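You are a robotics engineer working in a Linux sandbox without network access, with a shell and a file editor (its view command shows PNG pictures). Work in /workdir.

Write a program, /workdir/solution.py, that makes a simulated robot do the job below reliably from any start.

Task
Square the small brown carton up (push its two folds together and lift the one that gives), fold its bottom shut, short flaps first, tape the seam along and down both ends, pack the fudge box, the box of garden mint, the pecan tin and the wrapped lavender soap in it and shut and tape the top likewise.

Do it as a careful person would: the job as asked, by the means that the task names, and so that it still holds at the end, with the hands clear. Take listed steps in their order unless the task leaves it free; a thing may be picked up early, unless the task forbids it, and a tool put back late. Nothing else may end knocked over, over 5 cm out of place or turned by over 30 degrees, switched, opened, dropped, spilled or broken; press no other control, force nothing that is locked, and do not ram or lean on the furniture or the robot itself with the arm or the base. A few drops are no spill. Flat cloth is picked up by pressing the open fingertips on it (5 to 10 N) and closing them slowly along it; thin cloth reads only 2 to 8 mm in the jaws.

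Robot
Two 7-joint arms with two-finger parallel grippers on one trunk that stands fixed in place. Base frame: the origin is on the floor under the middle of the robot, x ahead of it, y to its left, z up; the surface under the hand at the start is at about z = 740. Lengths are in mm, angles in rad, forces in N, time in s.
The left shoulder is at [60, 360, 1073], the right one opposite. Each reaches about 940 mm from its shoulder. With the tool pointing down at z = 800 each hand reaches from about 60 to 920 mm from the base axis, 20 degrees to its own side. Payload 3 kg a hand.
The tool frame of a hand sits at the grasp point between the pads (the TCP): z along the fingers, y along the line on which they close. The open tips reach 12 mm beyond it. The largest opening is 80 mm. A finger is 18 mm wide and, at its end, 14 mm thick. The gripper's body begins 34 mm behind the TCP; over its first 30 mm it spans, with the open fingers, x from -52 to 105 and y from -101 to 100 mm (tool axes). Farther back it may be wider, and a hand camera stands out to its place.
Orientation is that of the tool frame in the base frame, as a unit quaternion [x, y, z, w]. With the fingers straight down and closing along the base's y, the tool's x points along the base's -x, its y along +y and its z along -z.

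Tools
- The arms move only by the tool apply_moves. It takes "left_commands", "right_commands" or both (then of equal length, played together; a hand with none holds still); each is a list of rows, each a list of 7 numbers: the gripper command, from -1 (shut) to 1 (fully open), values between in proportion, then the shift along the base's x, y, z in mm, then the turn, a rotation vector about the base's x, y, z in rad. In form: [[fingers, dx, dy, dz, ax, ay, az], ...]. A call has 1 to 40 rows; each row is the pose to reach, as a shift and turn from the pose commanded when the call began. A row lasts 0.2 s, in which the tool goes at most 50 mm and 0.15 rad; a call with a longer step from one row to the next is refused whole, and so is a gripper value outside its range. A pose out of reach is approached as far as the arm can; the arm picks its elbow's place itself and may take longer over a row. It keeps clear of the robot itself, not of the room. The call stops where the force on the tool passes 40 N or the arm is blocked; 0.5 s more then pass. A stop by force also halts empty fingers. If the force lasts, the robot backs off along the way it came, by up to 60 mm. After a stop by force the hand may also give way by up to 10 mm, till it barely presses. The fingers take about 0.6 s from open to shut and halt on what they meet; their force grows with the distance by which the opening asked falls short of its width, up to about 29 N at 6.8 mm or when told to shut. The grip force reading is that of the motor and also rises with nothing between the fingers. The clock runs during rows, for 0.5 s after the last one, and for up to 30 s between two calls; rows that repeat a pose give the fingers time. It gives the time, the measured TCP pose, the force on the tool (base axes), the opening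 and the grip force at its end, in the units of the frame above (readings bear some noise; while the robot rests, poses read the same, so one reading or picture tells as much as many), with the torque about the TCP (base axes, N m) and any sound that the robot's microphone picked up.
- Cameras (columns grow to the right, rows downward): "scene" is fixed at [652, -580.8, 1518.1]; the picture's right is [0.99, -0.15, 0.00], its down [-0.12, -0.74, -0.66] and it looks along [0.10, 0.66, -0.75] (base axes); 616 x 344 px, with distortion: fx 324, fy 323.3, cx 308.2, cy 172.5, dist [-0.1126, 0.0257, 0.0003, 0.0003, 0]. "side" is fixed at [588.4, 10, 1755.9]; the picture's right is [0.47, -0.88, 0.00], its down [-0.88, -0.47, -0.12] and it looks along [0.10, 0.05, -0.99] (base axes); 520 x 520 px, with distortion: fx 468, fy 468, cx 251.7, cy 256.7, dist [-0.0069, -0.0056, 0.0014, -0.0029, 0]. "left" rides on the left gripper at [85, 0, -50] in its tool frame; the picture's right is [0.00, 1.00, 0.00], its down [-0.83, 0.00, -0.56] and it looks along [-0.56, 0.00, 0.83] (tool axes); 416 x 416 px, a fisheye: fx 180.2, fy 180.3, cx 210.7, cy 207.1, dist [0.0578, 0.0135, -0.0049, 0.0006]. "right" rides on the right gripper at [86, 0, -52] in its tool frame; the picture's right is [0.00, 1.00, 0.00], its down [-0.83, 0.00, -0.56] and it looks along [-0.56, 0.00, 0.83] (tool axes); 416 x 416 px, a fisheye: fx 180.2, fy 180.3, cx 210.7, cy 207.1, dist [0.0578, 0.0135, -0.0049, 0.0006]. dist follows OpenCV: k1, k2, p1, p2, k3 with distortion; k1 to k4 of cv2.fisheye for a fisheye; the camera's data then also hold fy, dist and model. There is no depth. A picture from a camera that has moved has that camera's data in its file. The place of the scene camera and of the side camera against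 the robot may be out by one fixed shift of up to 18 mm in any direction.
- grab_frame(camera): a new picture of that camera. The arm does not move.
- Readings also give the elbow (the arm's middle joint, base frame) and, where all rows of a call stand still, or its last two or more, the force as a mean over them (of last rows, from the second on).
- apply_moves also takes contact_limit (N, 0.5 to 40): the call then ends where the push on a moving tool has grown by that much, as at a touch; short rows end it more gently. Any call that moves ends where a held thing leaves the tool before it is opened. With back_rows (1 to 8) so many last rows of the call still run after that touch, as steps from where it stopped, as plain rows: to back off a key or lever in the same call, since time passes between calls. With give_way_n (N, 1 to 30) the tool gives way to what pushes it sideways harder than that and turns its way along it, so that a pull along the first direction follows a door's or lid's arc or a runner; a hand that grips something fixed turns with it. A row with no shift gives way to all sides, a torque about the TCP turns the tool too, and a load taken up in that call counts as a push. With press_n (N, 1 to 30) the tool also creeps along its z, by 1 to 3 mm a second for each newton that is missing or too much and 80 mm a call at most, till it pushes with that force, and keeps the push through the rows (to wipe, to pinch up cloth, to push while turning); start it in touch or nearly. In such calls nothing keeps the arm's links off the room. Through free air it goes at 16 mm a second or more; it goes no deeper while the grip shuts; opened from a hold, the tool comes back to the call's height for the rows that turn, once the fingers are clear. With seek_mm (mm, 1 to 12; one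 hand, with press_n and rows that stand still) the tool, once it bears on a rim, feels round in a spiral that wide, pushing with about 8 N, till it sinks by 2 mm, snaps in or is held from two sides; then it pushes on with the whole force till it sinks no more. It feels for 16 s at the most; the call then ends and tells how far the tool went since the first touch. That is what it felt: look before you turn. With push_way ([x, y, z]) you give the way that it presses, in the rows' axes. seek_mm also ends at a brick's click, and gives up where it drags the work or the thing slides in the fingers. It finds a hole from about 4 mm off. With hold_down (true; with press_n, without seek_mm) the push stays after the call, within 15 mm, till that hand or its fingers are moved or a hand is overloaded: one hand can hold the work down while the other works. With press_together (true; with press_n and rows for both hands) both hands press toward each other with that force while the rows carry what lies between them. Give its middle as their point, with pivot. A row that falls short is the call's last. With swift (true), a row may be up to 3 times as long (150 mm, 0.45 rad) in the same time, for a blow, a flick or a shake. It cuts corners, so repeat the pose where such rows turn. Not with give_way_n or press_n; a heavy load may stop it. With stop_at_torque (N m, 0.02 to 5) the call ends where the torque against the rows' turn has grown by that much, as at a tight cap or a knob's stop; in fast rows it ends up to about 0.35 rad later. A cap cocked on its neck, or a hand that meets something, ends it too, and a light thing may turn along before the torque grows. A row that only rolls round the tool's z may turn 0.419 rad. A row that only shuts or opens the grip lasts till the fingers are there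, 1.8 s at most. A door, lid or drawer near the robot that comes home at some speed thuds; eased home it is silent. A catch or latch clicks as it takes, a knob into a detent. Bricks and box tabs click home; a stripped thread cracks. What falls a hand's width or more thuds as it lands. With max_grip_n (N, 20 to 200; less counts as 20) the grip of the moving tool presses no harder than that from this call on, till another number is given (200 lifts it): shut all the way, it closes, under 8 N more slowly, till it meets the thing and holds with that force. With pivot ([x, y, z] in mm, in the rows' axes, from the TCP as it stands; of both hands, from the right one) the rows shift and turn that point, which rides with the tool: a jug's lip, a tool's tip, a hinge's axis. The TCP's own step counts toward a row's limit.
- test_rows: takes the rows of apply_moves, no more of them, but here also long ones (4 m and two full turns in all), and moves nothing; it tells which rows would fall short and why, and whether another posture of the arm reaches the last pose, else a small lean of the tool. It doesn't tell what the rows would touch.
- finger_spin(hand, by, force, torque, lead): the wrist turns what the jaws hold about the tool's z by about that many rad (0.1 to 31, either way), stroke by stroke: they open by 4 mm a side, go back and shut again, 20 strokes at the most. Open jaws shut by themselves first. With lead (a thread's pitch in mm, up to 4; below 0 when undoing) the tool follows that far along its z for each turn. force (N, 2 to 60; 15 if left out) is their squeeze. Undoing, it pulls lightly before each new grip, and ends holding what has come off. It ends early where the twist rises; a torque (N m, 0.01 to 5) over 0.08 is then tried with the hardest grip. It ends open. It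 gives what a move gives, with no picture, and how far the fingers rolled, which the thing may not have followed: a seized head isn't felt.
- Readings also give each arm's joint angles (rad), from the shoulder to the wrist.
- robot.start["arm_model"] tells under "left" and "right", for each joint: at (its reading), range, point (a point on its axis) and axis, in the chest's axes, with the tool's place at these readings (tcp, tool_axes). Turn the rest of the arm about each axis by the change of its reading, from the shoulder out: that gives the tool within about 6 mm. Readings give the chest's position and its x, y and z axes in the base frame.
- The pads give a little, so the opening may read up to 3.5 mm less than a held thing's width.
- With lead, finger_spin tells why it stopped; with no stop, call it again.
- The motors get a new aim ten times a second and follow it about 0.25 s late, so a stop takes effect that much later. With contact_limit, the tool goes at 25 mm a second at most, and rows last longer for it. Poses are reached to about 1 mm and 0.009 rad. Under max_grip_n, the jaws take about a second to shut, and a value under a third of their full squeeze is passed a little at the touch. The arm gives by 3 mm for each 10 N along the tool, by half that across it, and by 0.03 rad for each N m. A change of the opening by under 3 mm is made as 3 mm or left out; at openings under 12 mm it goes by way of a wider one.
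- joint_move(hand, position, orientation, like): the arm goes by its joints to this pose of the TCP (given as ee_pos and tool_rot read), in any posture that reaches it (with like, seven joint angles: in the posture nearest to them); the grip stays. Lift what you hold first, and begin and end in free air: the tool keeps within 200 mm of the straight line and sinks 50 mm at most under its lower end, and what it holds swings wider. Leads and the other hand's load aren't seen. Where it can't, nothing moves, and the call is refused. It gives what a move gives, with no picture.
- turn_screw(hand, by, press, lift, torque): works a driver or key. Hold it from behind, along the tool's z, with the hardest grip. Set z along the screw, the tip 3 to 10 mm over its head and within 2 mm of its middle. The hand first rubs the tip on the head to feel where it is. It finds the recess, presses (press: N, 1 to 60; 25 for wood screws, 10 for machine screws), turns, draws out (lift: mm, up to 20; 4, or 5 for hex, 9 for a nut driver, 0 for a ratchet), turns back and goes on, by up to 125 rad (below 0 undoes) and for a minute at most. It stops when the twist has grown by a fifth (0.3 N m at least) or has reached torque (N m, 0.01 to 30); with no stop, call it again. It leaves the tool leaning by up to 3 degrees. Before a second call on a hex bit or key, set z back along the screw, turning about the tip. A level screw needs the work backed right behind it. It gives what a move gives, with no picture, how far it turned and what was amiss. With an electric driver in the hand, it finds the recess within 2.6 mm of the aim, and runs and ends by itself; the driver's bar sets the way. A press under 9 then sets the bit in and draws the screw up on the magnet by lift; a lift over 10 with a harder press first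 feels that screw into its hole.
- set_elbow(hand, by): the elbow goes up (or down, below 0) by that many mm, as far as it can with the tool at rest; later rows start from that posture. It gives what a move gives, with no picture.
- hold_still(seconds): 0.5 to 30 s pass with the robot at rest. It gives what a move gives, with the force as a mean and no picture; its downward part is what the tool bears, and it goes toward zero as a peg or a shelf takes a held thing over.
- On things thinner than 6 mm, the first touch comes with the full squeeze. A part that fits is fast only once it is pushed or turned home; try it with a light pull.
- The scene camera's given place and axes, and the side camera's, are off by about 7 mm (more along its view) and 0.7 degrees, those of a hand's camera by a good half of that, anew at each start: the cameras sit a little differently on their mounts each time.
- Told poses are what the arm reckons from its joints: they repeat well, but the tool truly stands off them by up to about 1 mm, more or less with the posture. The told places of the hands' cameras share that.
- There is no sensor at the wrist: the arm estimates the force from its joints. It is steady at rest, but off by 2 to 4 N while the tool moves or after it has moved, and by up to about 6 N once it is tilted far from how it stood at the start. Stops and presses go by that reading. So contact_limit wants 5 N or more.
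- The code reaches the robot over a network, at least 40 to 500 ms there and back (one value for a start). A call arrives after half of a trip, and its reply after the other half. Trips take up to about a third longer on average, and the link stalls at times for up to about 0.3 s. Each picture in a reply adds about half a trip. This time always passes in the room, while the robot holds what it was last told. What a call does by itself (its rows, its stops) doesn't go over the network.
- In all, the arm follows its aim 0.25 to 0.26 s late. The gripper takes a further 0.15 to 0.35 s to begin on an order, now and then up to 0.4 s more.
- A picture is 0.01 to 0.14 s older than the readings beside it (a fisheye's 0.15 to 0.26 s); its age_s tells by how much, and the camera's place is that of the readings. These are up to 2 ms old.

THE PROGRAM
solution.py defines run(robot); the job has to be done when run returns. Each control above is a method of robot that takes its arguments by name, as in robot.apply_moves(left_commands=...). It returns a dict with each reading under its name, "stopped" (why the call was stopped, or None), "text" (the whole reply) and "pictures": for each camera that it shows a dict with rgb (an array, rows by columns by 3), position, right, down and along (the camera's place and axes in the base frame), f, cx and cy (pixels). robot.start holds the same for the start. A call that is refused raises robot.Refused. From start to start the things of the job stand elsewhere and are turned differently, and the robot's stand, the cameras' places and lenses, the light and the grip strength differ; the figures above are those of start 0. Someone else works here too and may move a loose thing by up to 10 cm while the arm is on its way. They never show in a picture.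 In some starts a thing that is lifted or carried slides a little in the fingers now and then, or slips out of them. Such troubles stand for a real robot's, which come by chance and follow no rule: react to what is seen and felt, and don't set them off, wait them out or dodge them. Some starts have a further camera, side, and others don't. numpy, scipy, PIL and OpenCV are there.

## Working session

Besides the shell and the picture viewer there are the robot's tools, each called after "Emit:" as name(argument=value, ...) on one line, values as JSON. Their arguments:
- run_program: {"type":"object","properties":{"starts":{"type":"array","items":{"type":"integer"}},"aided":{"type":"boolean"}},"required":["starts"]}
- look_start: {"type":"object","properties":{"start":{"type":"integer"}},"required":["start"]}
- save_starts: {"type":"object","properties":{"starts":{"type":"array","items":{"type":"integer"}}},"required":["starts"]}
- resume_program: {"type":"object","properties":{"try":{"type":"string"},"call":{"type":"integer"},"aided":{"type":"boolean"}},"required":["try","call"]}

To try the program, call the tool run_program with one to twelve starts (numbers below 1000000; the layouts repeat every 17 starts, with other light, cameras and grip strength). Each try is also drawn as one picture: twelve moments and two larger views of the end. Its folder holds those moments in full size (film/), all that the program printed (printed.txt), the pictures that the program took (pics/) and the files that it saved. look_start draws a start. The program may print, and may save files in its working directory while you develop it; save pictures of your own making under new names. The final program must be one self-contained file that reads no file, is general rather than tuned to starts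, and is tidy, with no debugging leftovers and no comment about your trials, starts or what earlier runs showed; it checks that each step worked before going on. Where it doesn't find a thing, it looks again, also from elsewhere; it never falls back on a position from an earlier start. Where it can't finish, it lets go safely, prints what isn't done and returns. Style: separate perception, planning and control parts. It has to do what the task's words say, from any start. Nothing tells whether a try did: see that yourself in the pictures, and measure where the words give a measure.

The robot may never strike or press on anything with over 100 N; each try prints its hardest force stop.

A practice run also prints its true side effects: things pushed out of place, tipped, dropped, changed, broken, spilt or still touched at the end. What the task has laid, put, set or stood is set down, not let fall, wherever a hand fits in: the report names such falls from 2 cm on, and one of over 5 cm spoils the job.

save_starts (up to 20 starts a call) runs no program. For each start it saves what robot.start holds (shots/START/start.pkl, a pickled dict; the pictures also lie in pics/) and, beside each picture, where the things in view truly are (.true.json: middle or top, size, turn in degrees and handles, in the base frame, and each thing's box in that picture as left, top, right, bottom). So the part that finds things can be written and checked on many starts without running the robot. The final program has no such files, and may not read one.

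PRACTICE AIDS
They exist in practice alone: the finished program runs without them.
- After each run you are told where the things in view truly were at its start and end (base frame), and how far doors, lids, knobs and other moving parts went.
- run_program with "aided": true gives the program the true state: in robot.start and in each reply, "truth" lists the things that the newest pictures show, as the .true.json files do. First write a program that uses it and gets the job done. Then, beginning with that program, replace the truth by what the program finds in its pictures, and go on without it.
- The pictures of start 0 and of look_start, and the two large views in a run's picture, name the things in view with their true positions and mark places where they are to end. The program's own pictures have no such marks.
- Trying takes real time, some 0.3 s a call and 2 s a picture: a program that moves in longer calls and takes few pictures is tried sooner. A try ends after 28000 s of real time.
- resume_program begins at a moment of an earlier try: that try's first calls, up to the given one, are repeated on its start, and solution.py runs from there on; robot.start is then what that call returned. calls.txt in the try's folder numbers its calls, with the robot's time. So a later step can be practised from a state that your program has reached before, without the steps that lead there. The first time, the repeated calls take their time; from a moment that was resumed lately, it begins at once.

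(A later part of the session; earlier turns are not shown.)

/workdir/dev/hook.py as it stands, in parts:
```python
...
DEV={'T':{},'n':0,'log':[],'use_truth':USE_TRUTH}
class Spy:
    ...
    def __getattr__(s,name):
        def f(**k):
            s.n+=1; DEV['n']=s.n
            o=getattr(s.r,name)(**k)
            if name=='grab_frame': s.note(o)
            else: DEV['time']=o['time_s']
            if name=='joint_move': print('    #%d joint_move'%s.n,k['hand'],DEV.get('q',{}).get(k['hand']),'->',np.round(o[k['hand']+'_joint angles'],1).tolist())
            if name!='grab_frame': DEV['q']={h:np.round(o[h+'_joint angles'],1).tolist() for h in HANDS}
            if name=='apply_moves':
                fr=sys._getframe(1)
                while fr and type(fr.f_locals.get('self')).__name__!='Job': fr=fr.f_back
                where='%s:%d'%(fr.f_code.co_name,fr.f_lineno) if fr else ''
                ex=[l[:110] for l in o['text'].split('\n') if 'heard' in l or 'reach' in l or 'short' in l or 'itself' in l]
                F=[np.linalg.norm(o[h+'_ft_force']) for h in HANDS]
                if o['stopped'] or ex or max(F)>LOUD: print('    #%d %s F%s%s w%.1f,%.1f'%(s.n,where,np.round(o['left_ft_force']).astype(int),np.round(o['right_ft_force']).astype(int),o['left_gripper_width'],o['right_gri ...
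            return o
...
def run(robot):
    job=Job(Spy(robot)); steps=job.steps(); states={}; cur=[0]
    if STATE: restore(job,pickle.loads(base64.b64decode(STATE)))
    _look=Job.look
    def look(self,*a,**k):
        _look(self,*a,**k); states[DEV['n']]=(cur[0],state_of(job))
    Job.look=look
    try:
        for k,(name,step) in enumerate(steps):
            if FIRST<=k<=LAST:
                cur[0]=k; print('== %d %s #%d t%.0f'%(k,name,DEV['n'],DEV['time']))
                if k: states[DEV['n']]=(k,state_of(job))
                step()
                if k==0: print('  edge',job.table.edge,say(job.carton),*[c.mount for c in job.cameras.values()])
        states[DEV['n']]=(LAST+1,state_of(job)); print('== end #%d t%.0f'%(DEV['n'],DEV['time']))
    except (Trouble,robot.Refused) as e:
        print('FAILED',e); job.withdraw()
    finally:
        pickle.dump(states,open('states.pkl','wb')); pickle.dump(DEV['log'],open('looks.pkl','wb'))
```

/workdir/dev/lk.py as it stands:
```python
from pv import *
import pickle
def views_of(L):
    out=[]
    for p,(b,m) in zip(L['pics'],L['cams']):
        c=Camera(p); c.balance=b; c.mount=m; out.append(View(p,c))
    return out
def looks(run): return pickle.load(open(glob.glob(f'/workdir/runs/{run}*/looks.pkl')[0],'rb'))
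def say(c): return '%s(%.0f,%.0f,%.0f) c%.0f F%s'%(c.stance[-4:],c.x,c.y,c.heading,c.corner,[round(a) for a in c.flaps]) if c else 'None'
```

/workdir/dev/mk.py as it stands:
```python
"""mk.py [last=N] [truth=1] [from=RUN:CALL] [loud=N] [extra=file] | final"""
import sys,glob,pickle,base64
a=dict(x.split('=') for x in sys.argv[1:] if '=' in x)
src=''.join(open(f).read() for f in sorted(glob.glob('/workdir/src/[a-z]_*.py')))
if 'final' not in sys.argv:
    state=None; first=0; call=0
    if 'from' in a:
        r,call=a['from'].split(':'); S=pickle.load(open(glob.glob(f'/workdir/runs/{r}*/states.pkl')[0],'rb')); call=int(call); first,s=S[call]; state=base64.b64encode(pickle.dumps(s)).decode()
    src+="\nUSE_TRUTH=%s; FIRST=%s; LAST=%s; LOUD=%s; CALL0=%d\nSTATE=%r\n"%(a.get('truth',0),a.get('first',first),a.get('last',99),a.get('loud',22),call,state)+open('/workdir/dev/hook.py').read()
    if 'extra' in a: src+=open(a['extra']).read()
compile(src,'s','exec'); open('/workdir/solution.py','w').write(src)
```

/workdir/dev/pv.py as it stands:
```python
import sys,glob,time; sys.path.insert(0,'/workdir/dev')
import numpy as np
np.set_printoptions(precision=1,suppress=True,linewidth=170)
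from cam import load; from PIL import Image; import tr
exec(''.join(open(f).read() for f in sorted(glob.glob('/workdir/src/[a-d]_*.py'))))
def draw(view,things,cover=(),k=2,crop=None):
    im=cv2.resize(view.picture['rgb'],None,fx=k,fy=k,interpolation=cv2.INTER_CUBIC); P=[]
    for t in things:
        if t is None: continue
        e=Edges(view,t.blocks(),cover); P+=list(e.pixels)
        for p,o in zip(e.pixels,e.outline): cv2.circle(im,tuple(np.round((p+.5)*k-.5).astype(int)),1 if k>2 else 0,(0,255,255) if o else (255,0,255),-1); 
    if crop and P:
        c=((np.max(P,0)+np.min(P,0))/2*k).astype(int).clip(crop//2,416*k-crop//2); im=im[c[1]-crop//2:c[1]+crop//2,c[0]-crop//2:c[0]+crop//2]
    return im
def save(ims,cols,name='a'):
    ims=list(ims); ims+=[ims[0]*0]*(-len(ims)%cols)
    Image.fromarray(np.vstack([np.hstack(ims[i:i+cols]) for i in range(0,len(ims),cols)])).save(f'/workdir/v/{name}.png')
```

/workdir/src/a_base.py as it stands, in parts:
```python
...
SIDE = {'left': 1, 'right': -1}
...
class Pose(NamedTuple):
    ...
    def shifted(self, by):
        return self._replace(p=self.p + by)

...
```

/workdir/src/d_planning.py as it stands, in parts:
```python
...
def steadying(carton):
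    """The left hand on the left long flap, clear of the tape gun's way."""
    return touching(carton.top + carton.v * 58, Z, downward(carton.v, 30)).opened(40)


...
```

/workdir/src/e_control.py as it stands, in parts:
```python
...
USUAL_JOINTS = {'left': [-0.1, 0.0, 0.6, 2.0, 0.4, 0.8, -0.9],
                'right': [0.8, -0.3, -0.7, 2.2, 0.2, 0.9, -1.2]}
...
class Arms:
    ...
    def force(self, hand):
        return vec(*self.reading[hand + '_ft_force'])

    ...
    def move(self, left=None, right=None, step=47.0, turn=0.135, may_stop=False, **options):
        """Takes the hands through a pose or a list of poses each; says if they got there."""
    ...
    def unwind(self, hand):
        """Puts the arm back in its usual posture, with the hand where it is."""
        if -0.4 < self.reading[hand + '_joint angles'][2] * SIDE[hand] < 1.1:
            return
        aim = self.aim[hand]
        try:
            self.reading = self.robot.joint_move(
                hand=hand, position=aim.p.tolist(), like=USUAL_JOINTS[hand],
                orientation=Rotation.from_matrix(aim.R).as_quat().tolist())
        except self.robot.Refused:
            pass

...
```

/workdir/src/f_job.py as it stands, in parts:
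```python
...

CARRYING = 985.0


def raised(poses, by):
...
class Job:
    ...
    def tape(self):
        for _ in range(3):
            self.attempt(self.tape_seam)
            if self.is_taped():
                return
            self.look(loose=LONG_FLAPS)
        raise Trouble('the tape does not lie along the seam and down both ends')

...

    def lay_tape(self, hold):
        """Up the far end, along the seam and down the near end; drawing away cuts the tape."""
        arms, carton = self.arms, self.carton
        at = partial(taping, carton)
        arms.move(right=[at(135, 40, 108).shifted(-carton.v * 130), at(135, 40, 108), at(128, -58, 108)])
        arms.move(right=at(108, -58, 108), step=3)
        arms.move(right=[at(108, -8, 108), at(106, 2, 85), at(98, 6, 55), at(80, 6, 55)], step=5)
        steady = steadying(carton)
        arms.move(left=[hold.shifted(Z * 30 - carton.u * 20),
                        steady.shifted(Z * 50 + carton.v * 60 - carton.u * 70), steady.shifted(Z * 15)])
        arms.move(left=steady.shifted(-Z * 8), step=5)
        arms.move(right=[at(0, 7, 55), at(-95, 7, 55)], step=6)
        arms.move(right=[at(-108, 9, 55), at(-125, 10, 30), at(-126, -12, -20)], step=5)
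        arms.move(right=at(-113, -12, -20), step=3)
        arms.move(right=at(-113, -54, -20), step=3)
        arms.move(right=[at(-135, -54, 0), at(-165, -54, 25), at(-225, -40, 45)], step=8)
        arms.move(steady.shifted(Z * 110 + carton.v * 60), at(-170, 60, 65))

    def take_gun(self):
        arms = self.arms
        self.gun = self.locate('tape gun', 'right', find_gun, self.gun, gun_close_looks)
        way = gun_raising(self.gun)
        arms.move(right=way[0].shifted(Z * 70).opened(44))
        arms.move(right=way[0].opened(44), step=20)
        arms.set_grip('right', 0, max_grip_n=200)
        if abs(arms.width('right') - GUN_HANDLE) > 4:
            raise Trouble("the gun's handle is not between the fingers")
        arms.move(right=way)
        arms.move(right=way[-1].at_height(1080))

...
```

Emit:
run_program(starts=[2], aided=true)

```text
start 2: the program ran to its end; ended at 729 s after 299 calls; force stops 0; side effects: none; picture: runs/072_start2/film.png
truly, at the start (base frame, mm): small brown carton middle [640.0, -72.0, 742.0], turned -86.0 degrees; fudge box middle [624.0, 131.0, 760.0], turned 70.0 degrees; small brown carton inside top [595.0, -75.0, 818.0], turned -86.0 degrees; box of garden mint middle [530.0, 165.0, 764.0], turned 70.0 degrees; pecan tin middle [657.0, 222.0, 763.0], turned 70.0 degrees; wrapped lavender soap middle [567.0, 254.0, 757.0], turned 70.0 degrees; wooden gift tray middle [592.0, 190.0, 745.0], turned 70.0 degrees; small brown carton back bottom flap middle [561.0, -227.0, 751.0], turned to 0.0 degrees (shut 90.0, open 0.0); small brown carton back wall middle [650.0, -221.0, 751.0], turned to 178.0 degrees (shut 90.0, open 0.0); small brown carton right bottom flap middle [567.0, -257.0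, 744.0], turned to -0.0 degrees (shut 90.0, open 0.0); small brown carton right wall middle [652.0, -252.0, 744.0], turned to 2.0 degrees (shut 90.0, open 0.0); small brown carton front bottom flap middle [551.0, -78.0, 742.0], turned to 0.0 degrees (shut 90.0, open 0.0); lid middle [650.0, 560.0, 1010.0], turned 90.0 degrees; small brown carton left bottom flap middle [553.0, -47.0, 748.0], turned to 0.0 degrees (shut 90.0, open 0.0); small brown carton left wall middle [638.0, -42.0, 748.0], turned to 2.0 degrees (shut 90.0, open 0.0); small brown carton back top flap middle [738.0, -215.0, 751.0], turned to 0.0 degrees (shut 90.0, open 0.0)
truly, at the end (base frame, mm): small brown carton middle [600.0, -205.0, 792.0], turned 160.0 degrees; fudge box middle [613.0, -161.0, 759.0], turned 69.0 degrees; box of garden mint middle [638.0, -93.0, 767.0], turned 159.0 degrees; pecan tin middle [637.0, -91.0, 806.0], turned 152.0 degrees; wrapped lavender soap middle [612.0, -160.0, 788.0], turned 160.0 degrees; small brown carton front top flap middle [614.0, -169.0, 843.0], turned to 90.3 degrees (shut 90.0, open 0.0); small brown carton back top flap middle [635.0, -95.0, 843.0], turned to 90.3 degrees (shut 90.0, open 0.0); small brown carton right top flap middle [560.0, -107.0, 838.0], turned to 91.1 degrees (shut 90.0, open 0.0); small brown carton left top flap middle [688.0, -157.0, 839.0], turned to 90.3 degrees (shut 90.0, open 0.0); small brown carton back wall middle [648.0, -59.0, 792.0], turned to 92.3 degrees (shut 90.0, open 0.0); small brown carton right wall middle [524.0, -95.0, 792.0], turned to 87.7 degrees (shut 90.0, open 0.0); small brown carton left wall middle [724.0, -169.0, 792.0], turned to 87.7 degrees (shut 90.0, open 0.0); small brown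 carton front bottom flap middle [614.0, -169.0, 742.0], turned to 90.0 degrees (shut 90.0, open 0.0); small brown carton back bottom flap middle [635.0, -95.0, 742.0], turned to 90.0 degrees (shut 90.0, open 0.0); small brown carton left bottom flap middle [688.0, -157.0, 745.0], turned to 89.7 degrees (shut 90.0, open 0.0); wooden gift tray middle [592.0, 190.0, 745.0], turned 70.0 degrees
truly, parts that move: small brown carton back bottom flap turns from 90 (shut) to 0 (open) degrees: 0 at the start, -1.4 to 90.3 on the way, 90 at the end; small brown carton back wall turns from 90 (shut) to 0 (open) degrees: 178 at the start, 45 to 178 on the way, 92.3 at the end; small brown carton right bottom flap turns from 90 (shut) to 0 (open) degrees: -0 at the start, -0 to 148.7 on the way, 89.7 at the end; small brown carton right wall turns from 90 (shut) to 0 (open) degrees: 2 at the start, 2 to 135 on the way, 87.7 at the end; small brown carton front bottom flap turns from 90 (shut) to 0 (open) degrees: 0 at the start, -1.4 to 90.3 on the way, 90 at the end; small brown carton left bottom flap turns from 90 (shut) to 0 (open) degrees: 0 at the start, 0 to 150.3 on the way, 89.7 at the end; small brown carton left wall turns from 90 (shut) to 0 (open) degrees: 2 at the start, 2 to 135 on the way, 87.7 at the end; small brown carton back top flap turns from 90 (shut) to 0 (open) degrees: 0 at the start, -123.6 to 90.3 on the way, 90.3 at the end
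t #167 (529,165,69) a0.92 err [-1.4  0.1 -0.5] ('', [744.0, 784.0], 0)
  look #180 t439 ight(629,-91,-113) c93 F[-1, 0, -70, -68] a0.78 | true ight(627,-92,-113) c92 F[0, -1, -71, -70] 0.9s
  den mint #183 (671,-112,63) a0.80 err [ 5.7 -5.  -4. ] ('', [747.0, 787.0], 0)
== 9 packing the pecan tin #183 t445
  ecan tin #189 (656,222,1) a1.00 err [-0.7  0.3 21.3] ('', [744.0, 782.0], 0)
  look #202 t476 ight(628,-92,-114) c93 F[-1, 0, -70, -68] a0.79 | true ight(627,-92,-113) c92 F[0, -1, -71, -70] 0.9s
  ecan tin #205 (671,-109,4) a0.54 err [ 3.9 -2.  35.3] ('', [787.0, 825.0], 0)
== 10 packing the wrapped lavender soap #205 t483
  der soap #211 (567,257,-20) a0.81 err [-0.1  2.6 -0.1] ('', [744.0, 770.0], 0)
  look #224 t516 ight(628,-91,-113) c93 F[0, 0, -70, -68] a0.77 | true ight(627,-92,-113) c92 F[0, -1, -71, -70] 0.9s
  der soap #227 (599,-78,-25) a0.58 err [ 1.  -0.2 -2.3] ('', [776.0, 802.0], 0)
== 11 folding the top shut #227 t522
  look #234 t548 ight(627,-93,-114) c93 F[89, 91, -70, -68] a0.81 | true ight(625,-94,-113) c92 F[90, 91, -71, -70] 1.2s
  look #245 t579 ight(623,-136,-21) c92 F[87, 87, -69, 0] a0.80 | true ight(622,-136,-21) c92 F[90, 91, -71, 0] 1.3s
    #246 joint_move right [-0.6, -0.2, 0.6, 2.3, 0.7, 0.9, -1.6] -> [0.8, -0.2, -0.7, 2.3, 0.3, 0.8, -1.3]
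  look #257 t608 ight(622,-134,-21) c92 F[88, 87, 0, -4] a0.76 | true ight(621,-135,-21) c92 F[90, 91, 0, -4] 1.4s
  look #264 t628 ight(623,-134,-21) c91 F[88, 87, 40, 37] a0.76 | true ight(622,-135,-21) c92 F[90, 91, 38, 37] 1.2s
== 12 taping the top #264 t628
  gun #270 (673,-488,10) a0.60 err [ 2.6 -2.  -0.2] ('', [740.0, 798.0], 0)
    #277 lay_tape:1525 F[ 0 -1 12][ 4 -2 -7] w78.9,22.8  heard: rip
    #278 lay_tape:1526 F[ 1 -1 12][ 4 -2 -4] w78.9,23.1  heard: rip, snap, rip, rip, rip
    #282 lay_tape:1531 F[-5  3 20][ 0 -1  1] w39.4,23.1  heard: rip, rip, rip, rip, rip
    #283 lay_tape:1532 F[ 1 -1 19][-9  2 -6] w39.4,24.5  heard: rip, rip, rip
    #285 lay_tape:1533 F[ 6 -5 17][-14   4  -7] w39.4,22.1  heard: rip
    #286 lay_tape:1534 F[ 6 -6 17][-15   3  -4] w39.4,22.1  heard: rip, rip, snap, rip
    #287 lay_tape:1535 F[ 5 -5 18][ 0 -1 -6] w39.4,22.1  heard: snap
  TAPE #295 [1.0, 1.0, 1.0] ight(624,-133,-21) c94 F[88, 87, 89, 89] a0.67
  look #298 t726 ight(625,-133,-21) c91 F[88, 86, 89, 89] a0.70 | true ight(624,-132,-20) c92 F[90, 91, 90, 90] 0.3s
    #299 joint_move left [-0.7, 0.5, 1.4, 2.1, -0.4, 0.7, -0.4] -> [0.1, 0.1, 0.5, 2.1, 0.3, 0.6, -0.9]
== end #299 t729
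```

```bash
cd /workdir; cut -c1-210 $(ls -d runs/* | tail -1)/printed.txt
```

```text
== 0 finding the things #0 t0
  gun #12 (671,-484,10) a0.65 err [ 0.  -1.2  0. ] ('', [740.0, 798.0], 0)
  udge box #12 (631,129,70) a0.98 err [ 6.8 -1.8 -0.2] ('', [744.0, 776.0], 0)
  den mint #12 (533,166,70) a0.99 err [ 3.3  0.8 -0. ] ('', [744.0, 784.0], 0)
  ecan tin #12 (662,222,-7) a0.94 err [ 4.7  0.1 13.3] ('', [744.0, 782.0], 0)
  der soap #12 (572,260,-22) a0.70 err [ 4.9  6.4 -1.6] ('', [744.0, 770.0], 0)
  edge 456.0 ying(645,-147,-87) c2 F[0, 0, 0, 0] [ 4.2  1.   0.3 -0.  -0.3 -0.3] [ 0.   0.9  1.9  0.1 -0.4  0.4]
== 1 squaring the carton #12 t14
    #15 break_creases:1374 F[-4 25  6][  3 -26   2] w0.0,0.0 
    #23 overbend:1397 F[ 1 -2  0][-4 -8 21] w0.0,70.0 
  look #28 t66 ying(650,-229,-88) c81 F[0, 0, 0, 0] a0.84 | true ying(649,-229,-87) c81 F[0, 0, 0, 0] 0.5s
== 2 standing the carton up #28 t66
    #29 tip_up:1412 F[ 1 -2 -1][ 0  0 -1] w79.9,50.0  right hand out of reach, approached as far as the arm can: row 11 (row 11: joint 2, 5 at its end (1 is at the 
Starting the step anew: a hand could not reach its place.
  look #35 t78 ying(650,-229,-87) c81 F[-1, 1, -1, -15] a0.86 | true ying(649,-229,-87) c81 F[0, 0, 0, -15] 1.1s
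    #36 joint_move right [-1.7, -0.6, 1.4, 2.1, 1.1, 1.4, -1.9] -> [0.8, -0.1, -0.9, 2.2, 0.4, 1.0, -1.5]
  look #45 t106 laps(623,-108,-91) c80 F[-1, 1, 0, 0] a0.78 | true laps(621,-109,-90) c79 F[0, 0, 0, 0] 0.9s
== 3 folding the bottom shut #45 t106
  look #52 t135 laps(621,-108,-87) c88 F[99, 98, -1, -1] a0.70 | true laps(620,-108,-87) c87 F[101, 100, -1, -1] 0.9s
  look #62 t155 laps(621,-135,-20) c87 F[92, 91, -3, 0] a0.80 | true laps(620,-135,-20) c87 F[94, 94, -1, 0] 0.9s
  look #69 t175 laps(621,-136,-21) c87 F[91, 91, 53, 51] a0.72 | true laps(620,-136,-21) c88 F[90, 91, 51, 51] 0.6s
== 4 taping the bottom #69 t175
  gun #75 (673,-485,10) a0.60 err [ 2.4 -2.2  0.1] ('', [740.0, 798.0], 0)
    #83 lay_tape:1526 F[ 1  0 16][ 3 -1 -5] w78.5,23.1  heard: rip, rip
    #87 lay_tape:1531 F[-4  0 21][0 0 1] w39.8,23.1  heard: rip, rip, rip, rip, rip
    #88 lay_tape:1532 F[ 2 -2 21][-7  3 -5] w39.8,24.1  heard: rip, rip, rip
    #90 lay_tape:1533 F[ 4 -3 20][-13   3  -6] w39.8,22.1  heard: rip
    #91 lay_tape:1534 F[ 5 -3 20][-10   4  -4] w39.8,22.1  heard: rip, rip
    #92 lay_tape:1535 F[ 4 -2 20][-1 -1 -7] w39.8,22.1  heard: snap
  TAPE #100 [1.0, 0.88, 1.0] laps(623,-133,-20) c89 F[91, 91, 89, 89] a0.74
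  look #103 t272 laps(623,-132,-20) c87 F[91, 91, 88, 89] a0.72 | true laps(623,-131,-20) c88 F[90, 91, 90, 90] 0.2s
    #104 joint_move left [-0.9, 0.4, 1.5, 2.0, -0.2, 0.8, -0.5] -> [-0.1, 0.0, 0.7, 2.0, 0.3, 0.8, -0.8]
== 5 turning the carton over #104 t276
  look #119 t315 ight(625,-131,-22) c92 F[2, 0, 2, 0] a0.81 | true ight(623,-132,-21) c92 F[0, 0, 1, 0] 0.9s
== 6 opening the top #119 t315
  look #127 t336 ight(623,-133,-23) c92 F[1, 0, -70, -67] a0.79 | true ight(622,-131,-23) c92 F[0, 0, -71, -70] 0.9s
    #128 joint_move left [-0.8, 0.8, 1.5, 2.0, -0.8, 0.8, -0.1] -> [0.0, 0.1, 0.5, 2.1, 0.3, 0.6, -0.9]
  look #138 t363 ight(628,-92,-113) c93 F[-1, 1, -70, -68] a0.79 | true ight(627,-93,-113) c92 F[0, 0, -71, -70] 0.9s
    #139 joint_move right [2.2, 0.3, -2.1, 2.3, 0.8, 0.9, -1.6] -> [0.9, -0.2, -0.7, 2.3, 0.4, 0.8, -1.3]
== 7 packing the fudge box #139 t368
  udge box #145 (625,129,70) a1.00 err [ 0.6 -2.  -0.1] ('', [744.0, 776.0], 0)
  look #158 t402 ight(628,-91,-113) c93 F[0, 0, -70, -68] a0.80 | true ight(626,-92,-113) c92 F[0, -1, -71, -70] 0.9s
  udge box #161 (598,-82,-24) a0.53 err [ 0.8 -2.7 -1.1] ('', [744.0, 776.0], 0)
== 8 packing the box of garden mint #161 t407
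  den mint #167 (529,165,69) a0.92 err [-1.4  0.1 -0.5] ('', [744.0, 784.0], 0)
  look #180 t439 ight(629,-91,-113) c93 F[-1, 0, -70, -68] a0.78 | true ight(627,-92,-113) c92 F[0, -1, -71, -70] 0.9s
  den mint #183 (671,-112,63) a0.80 err [ 5.7 -5.  -4. ] ('', [747.0, 787.0], 0)
== 9 packing the pecan tin #183 t445
  ecan tin #189 (656,222,1) a1.00 err [-0.7  0.3 21.3] ('', [744.0, 782.0], 0)
  look #202 t476 ight(628,-92,-114) c93 F[-1, 0, -70, -68] a0.79 | true ight(627,-92,-113) c92 F[0, -1, -71, -70] 0.9s
  ecan tin #205 (671,-109,4) a0.54 err [ 3.9 -2.  35.3] ('', [787.0, 825.0], 0)
== 10 packing the wrapped lavender soap #205 t483
  der soap #211 (567,257,-20) a0.81 err [-0.1  2.6 -0.1] ('', [744.0, 770.0], 0)
  look #224 t516 ight(628,-91,-113) c93 F[0, 0, -70, -68] a0.77 | true ight(627,-92,-113) c92 F[0, -1, -71, -70] 0.9s
  der soap #227 (599,-78,-25) a0.58 err [ 1.  -0.2 -2.3] ('', [776.0, 802.0], 0)
== 11 folding the top shut #227 t522
  look #234 t548 ight(627,-93,-114) c93 F[89, 91, -70, -68] a0.81 | true ight(625,-94,-113) c92 F[90, 91, -71, -70] 1.2s
  look #245 t579 ight(623,-136,-21) c92 F[87, 87, -69, 0] a0.80 | true ight(622,-136,-21) c92 F[90, 91, -71, 0] 1.3s
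    #246 joint_move right [-0.6, -0.2, 0.6, 2.3, 0.7, 0.9, -1.6] -> [0.8, -0.2, -0.7, 2.3, 0.3, 0.8, -1.3]
  look #257 t608 ight(622,-134,-21) c92 F[88, 87, 0, -4] a0.76 | true ight(621,-135,-21) c92 F[90, 91, 0, -4] 1.4s
  look #264 t628 ight(623,-134,-21) c91 F[88, 87, 40, 37] a0.76 | true ight(622,-135,-21) c92 F[90, 91, 38, 37] 1.2s
== 12 taping the top #264 t628
  gun #270 (673,-488,10) a0.60 err [ 2.6 -2.  -0.2] ('', [740.0, 798.0], 0)
    #277 lay_tape:1525 F[ 0 -1 12][ 4 -2 -7] w78.9,22.8  heard: rip
    #278 lay_tape:1526 F[ 1 -1 12][ 4 -2 -4] w78.9,23.1  heard: rip, snap, rip, rip, rip
    #282 lay_tape:1531 F[-5  3 20][ 0 -1  1] w39.4,23.1  heard: rip, rip, rip, rip, rip
    #283 lay_tape:1532 F[ 1 -1 19][-9  2 -6] w39.4,24.5  heard: rip, rip, rip
    #285 lay_tape:1533 F[ 6 -5 17][-14   4  -7] w39.4,22.1  heard: rip
    #286 lay_tape:1534 F[ 6 -6 17][-15   3  -4] w39.4,22.1  heard: rip, rip, snap, rip
    #287 lay_tape:1535 F[ 5 -5 18][ 0 -1 -6] w39.4,22.1  heard: snap
  TAPE #295 [1.0, 1.0, 1.0] ight(624,-133,-21) c94 F[88, 87, 89, 89] a0.67
  look #298 t726 ight(625,-133,-21) c91 F[88, 86, 89, 89] a0.70 | true ight(624,-132,-20) c92 F[90, 91, 90, 90] 0.3s
    #299 joint_move left [-0.7, 0.5, 1.4, 2.1, -0.4, 0.7, -0.4] -> [0.1, 0.1, 0.5, 2.1, 0.3, 0.6, -0.9]
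== end #299 t729
```

```bash
cd /workdir/dev; python - <<'E'
from lk import *
ims=[]
for L in looks('072'):
    if L.get('what')=='tape':
        ims+=[draw(v,[],k=3)[200:800,324:924] for v in views_of(L)]
save(ims,2)
E
```

```text
(no output)
```

View /workdir/runs/072_start2/film.png

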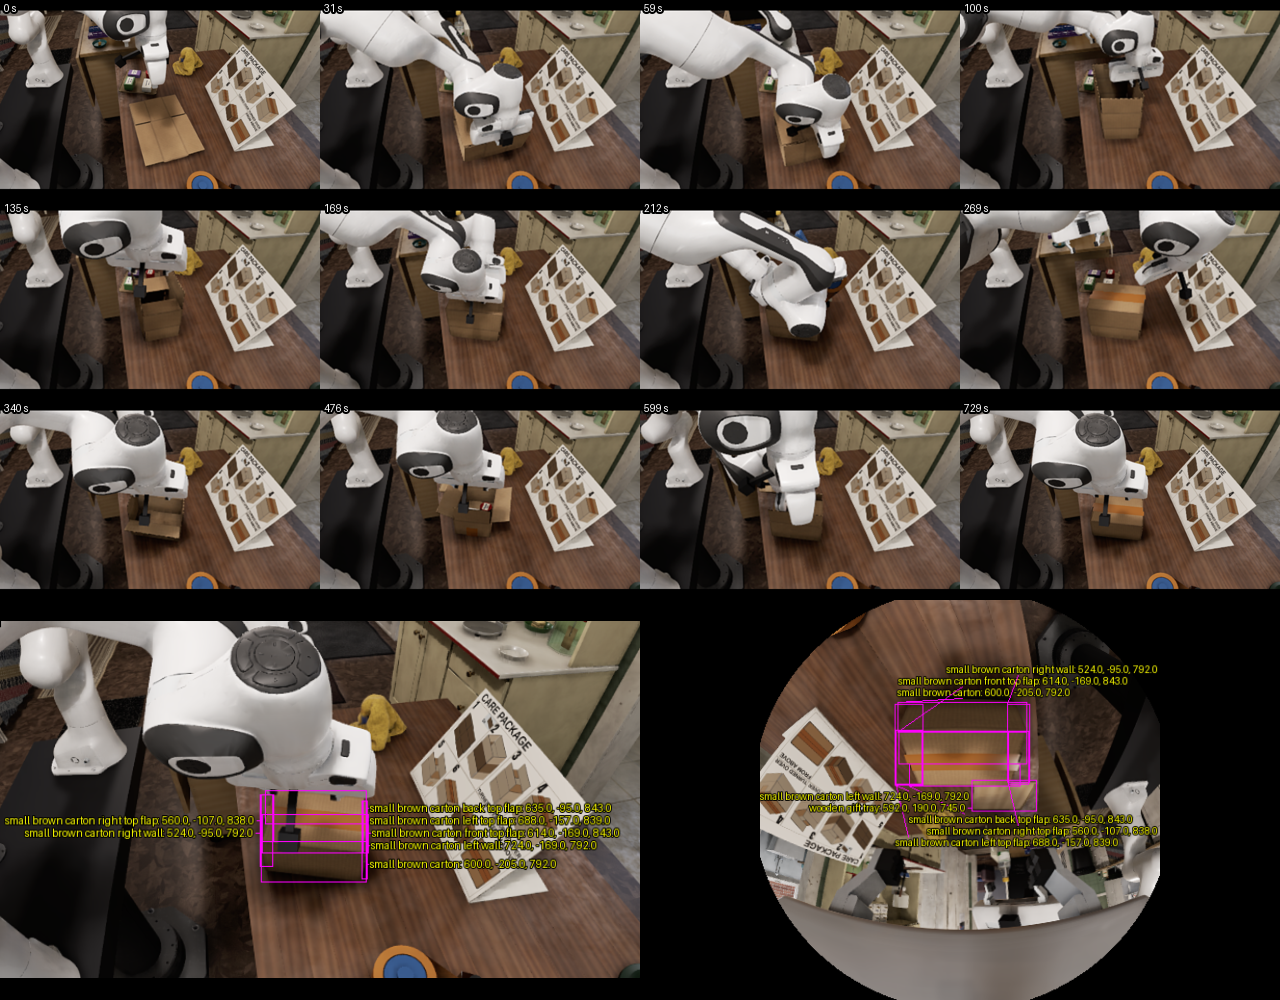

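View /workdir/v/a.png

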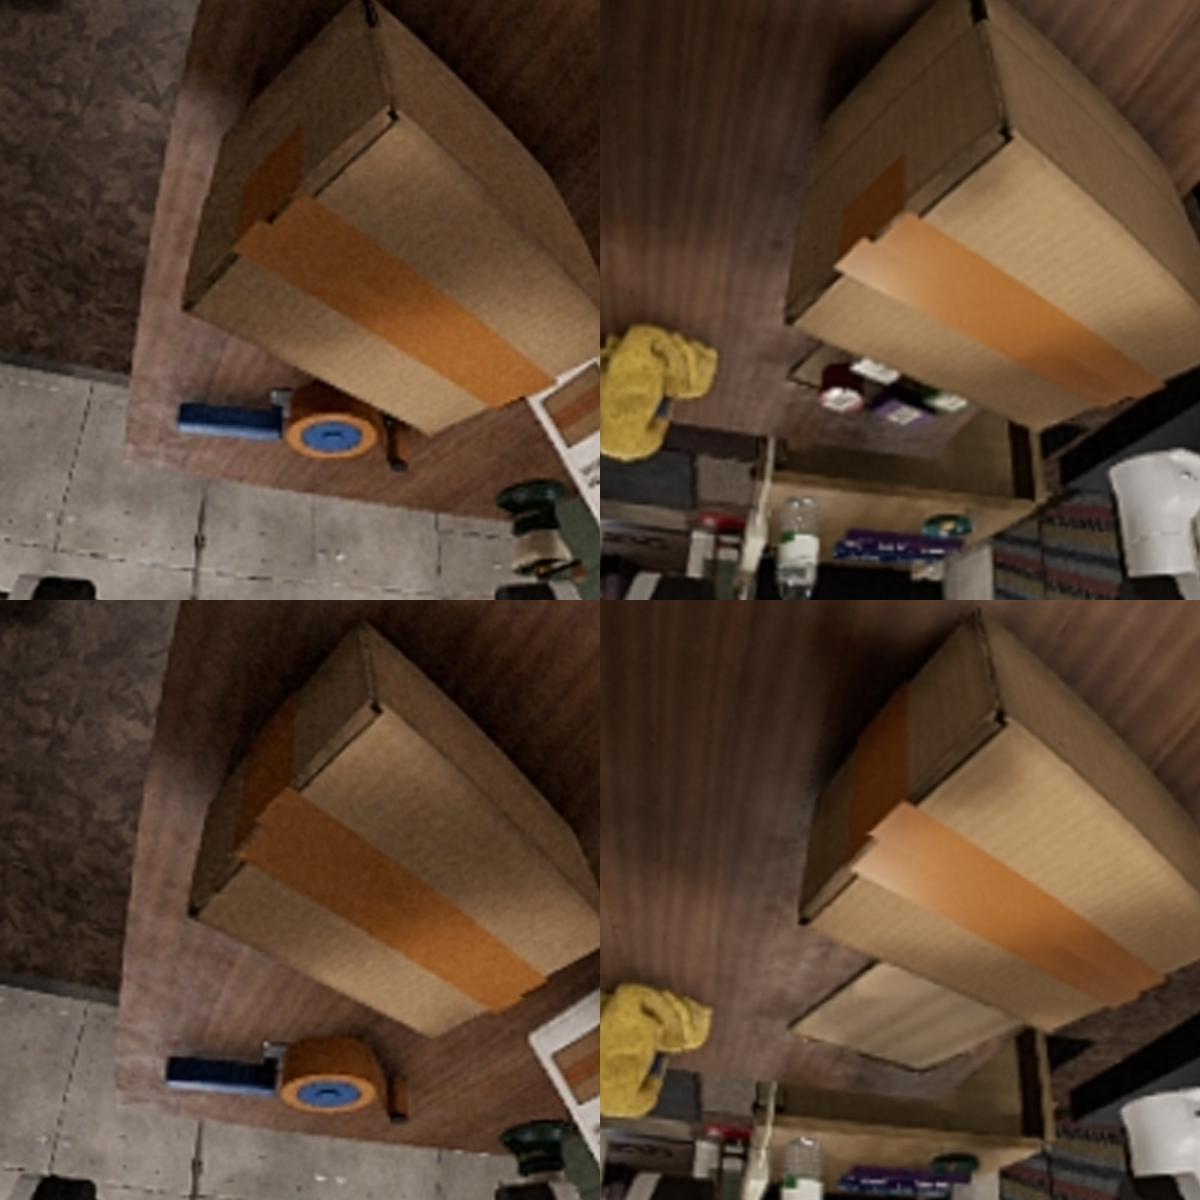

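```bash
cd /workdir; cat > dev/sub.py <<'E'
def sub(p,pairs):
    p='/workdir/'+p; s=open(p).read()
    for a,b in pairs:
        assert s.count(a)==1,(p,a,s.count(a))
        s=s.replace(a,b)
    open(p,'w').write(s)
def cut(p,a,b,new):
    p='/workdir/'+p; s=open(p).read(); i=s.index(a); j=s.index(b,i) if b else len(s)
    open(p,'w').write(s[:i]+new+s[j:])
E
cd dev; python - <<'E'
from sub import *
cut('src/f_job.py',"    def lay_tape","    def take_gun",'''    def lay_tape(self, hold):
        """Up the far end, along the seam and down the near end; drawing away cuts the tape."""
        arms, carton = self.arms, self.carton
        at = partial(taping, carton)
        arms.move(right=[at(135, 40, 108).shifted(-carton.v * 130), at(135, 40, 108),
                         at(128, -TAPE_DOWN, 108)])
        far = self.press_tape_on(lambda along: at(along, -TAPE_DOWN, 108), range(108, 95, -3))
        arms.move(right=[at(far - 1, -8, 108), at(far - 2, 2, 85), at(98, 6, 55), at(80, 6, 55)], step=5)
        steady = steadying(carton)
        arms.move(left=[hold.shifted(Z * 30 - carton.u * 20),
                        steady.shifted(Z * 50 + carton.v * 60 - carton.u * 70), steady.shifted(Z * 15)])
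        arms.move(left=steady.shifted(-Z * 8), step=5)
        arms.move(right=[at(0, 7, 55), at(-95, 7, 55)], step=6)
        arms.move(right=[at(-108, 9, 55), at(-125, 10, 30), at(-126, -12, -20)], step=5)
        near = self.press_tape_on(lambda along: at(along, -12, -20), range(-114, -101, 3))
        arms.move(right=at(near, -TAPE_DOWN, -20), step=3)
        arms.move(right=[at(-135, -TAPE_DOWN, 0), at(-165, -TAPE_DOWN, 25), at(-225, -40, 45)], step=8)
        arms.move(steady.shifted(Z * 110 + carton.v * 60), at(-170, 60, 65))

    def press_tape_on(self, pose_at, places):
        """Brings the roller closer to a wall until the tape is heard to take; gives that place."""
        for place in places:
            self.arms.move(right=[pose_at(place)] * 2, step=3)
            if 'rip' in self.arms.heard or np.linalg.norm(self.arms.force('right')[:2]) > 14:
                break
        return place

''')
sub('src/f_job.py',[("CARRYING = 985.0\n","CARRYING = 985.0\nTAPE_DOWN = 47.0\n")])
sub('src/e_control.py',[("if -0.4 < self.reading[hand + '_joint angles'][2] * SIDE[hand] < 1.1:","if abs(self.reading[hand + '_joint angles'][2] - USUAL_JOINTS[hand][2]) < 0.45:")])
sub('dev/hook.py',[("""            if name=='joint_move': print('    #%d joint_move'%s.n,k['hand'],DEV.get('q',{}).get(k['hand']),'->',np.round(o[k['hand']+'_joint angles'],1).tolist())
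""","""            if name=='joint_move': print('    #%d jm'%s.n,k['hand'],DEV['q'][k['hand']][2],'->',round(o[k['hand']+'_joint angles'][2],1))
"""),
("""        pickle.dump(states""","""        print('.'*2500)
        pickle.dump(states""")])
E
cd ..; cat > dev/rep.sh <<'E'
#!/bin/bash
# rep.sh RUN [pattern]: condensed printouts
for d in /workdir/runs/$1*; do echo "#### $(basename $d)"; grep -v '^\.\.\.\.' $d/printed.txt | grep -E "${2:-.}" | cut -c1-${3:-190}; done
E
chmod +x dev/rep.sh; sed -i "s/print('.'\*2500)/print('.'*3000)/" dev/hook.py; python dev/mk.py truth=0
```

```text
(no output)
```

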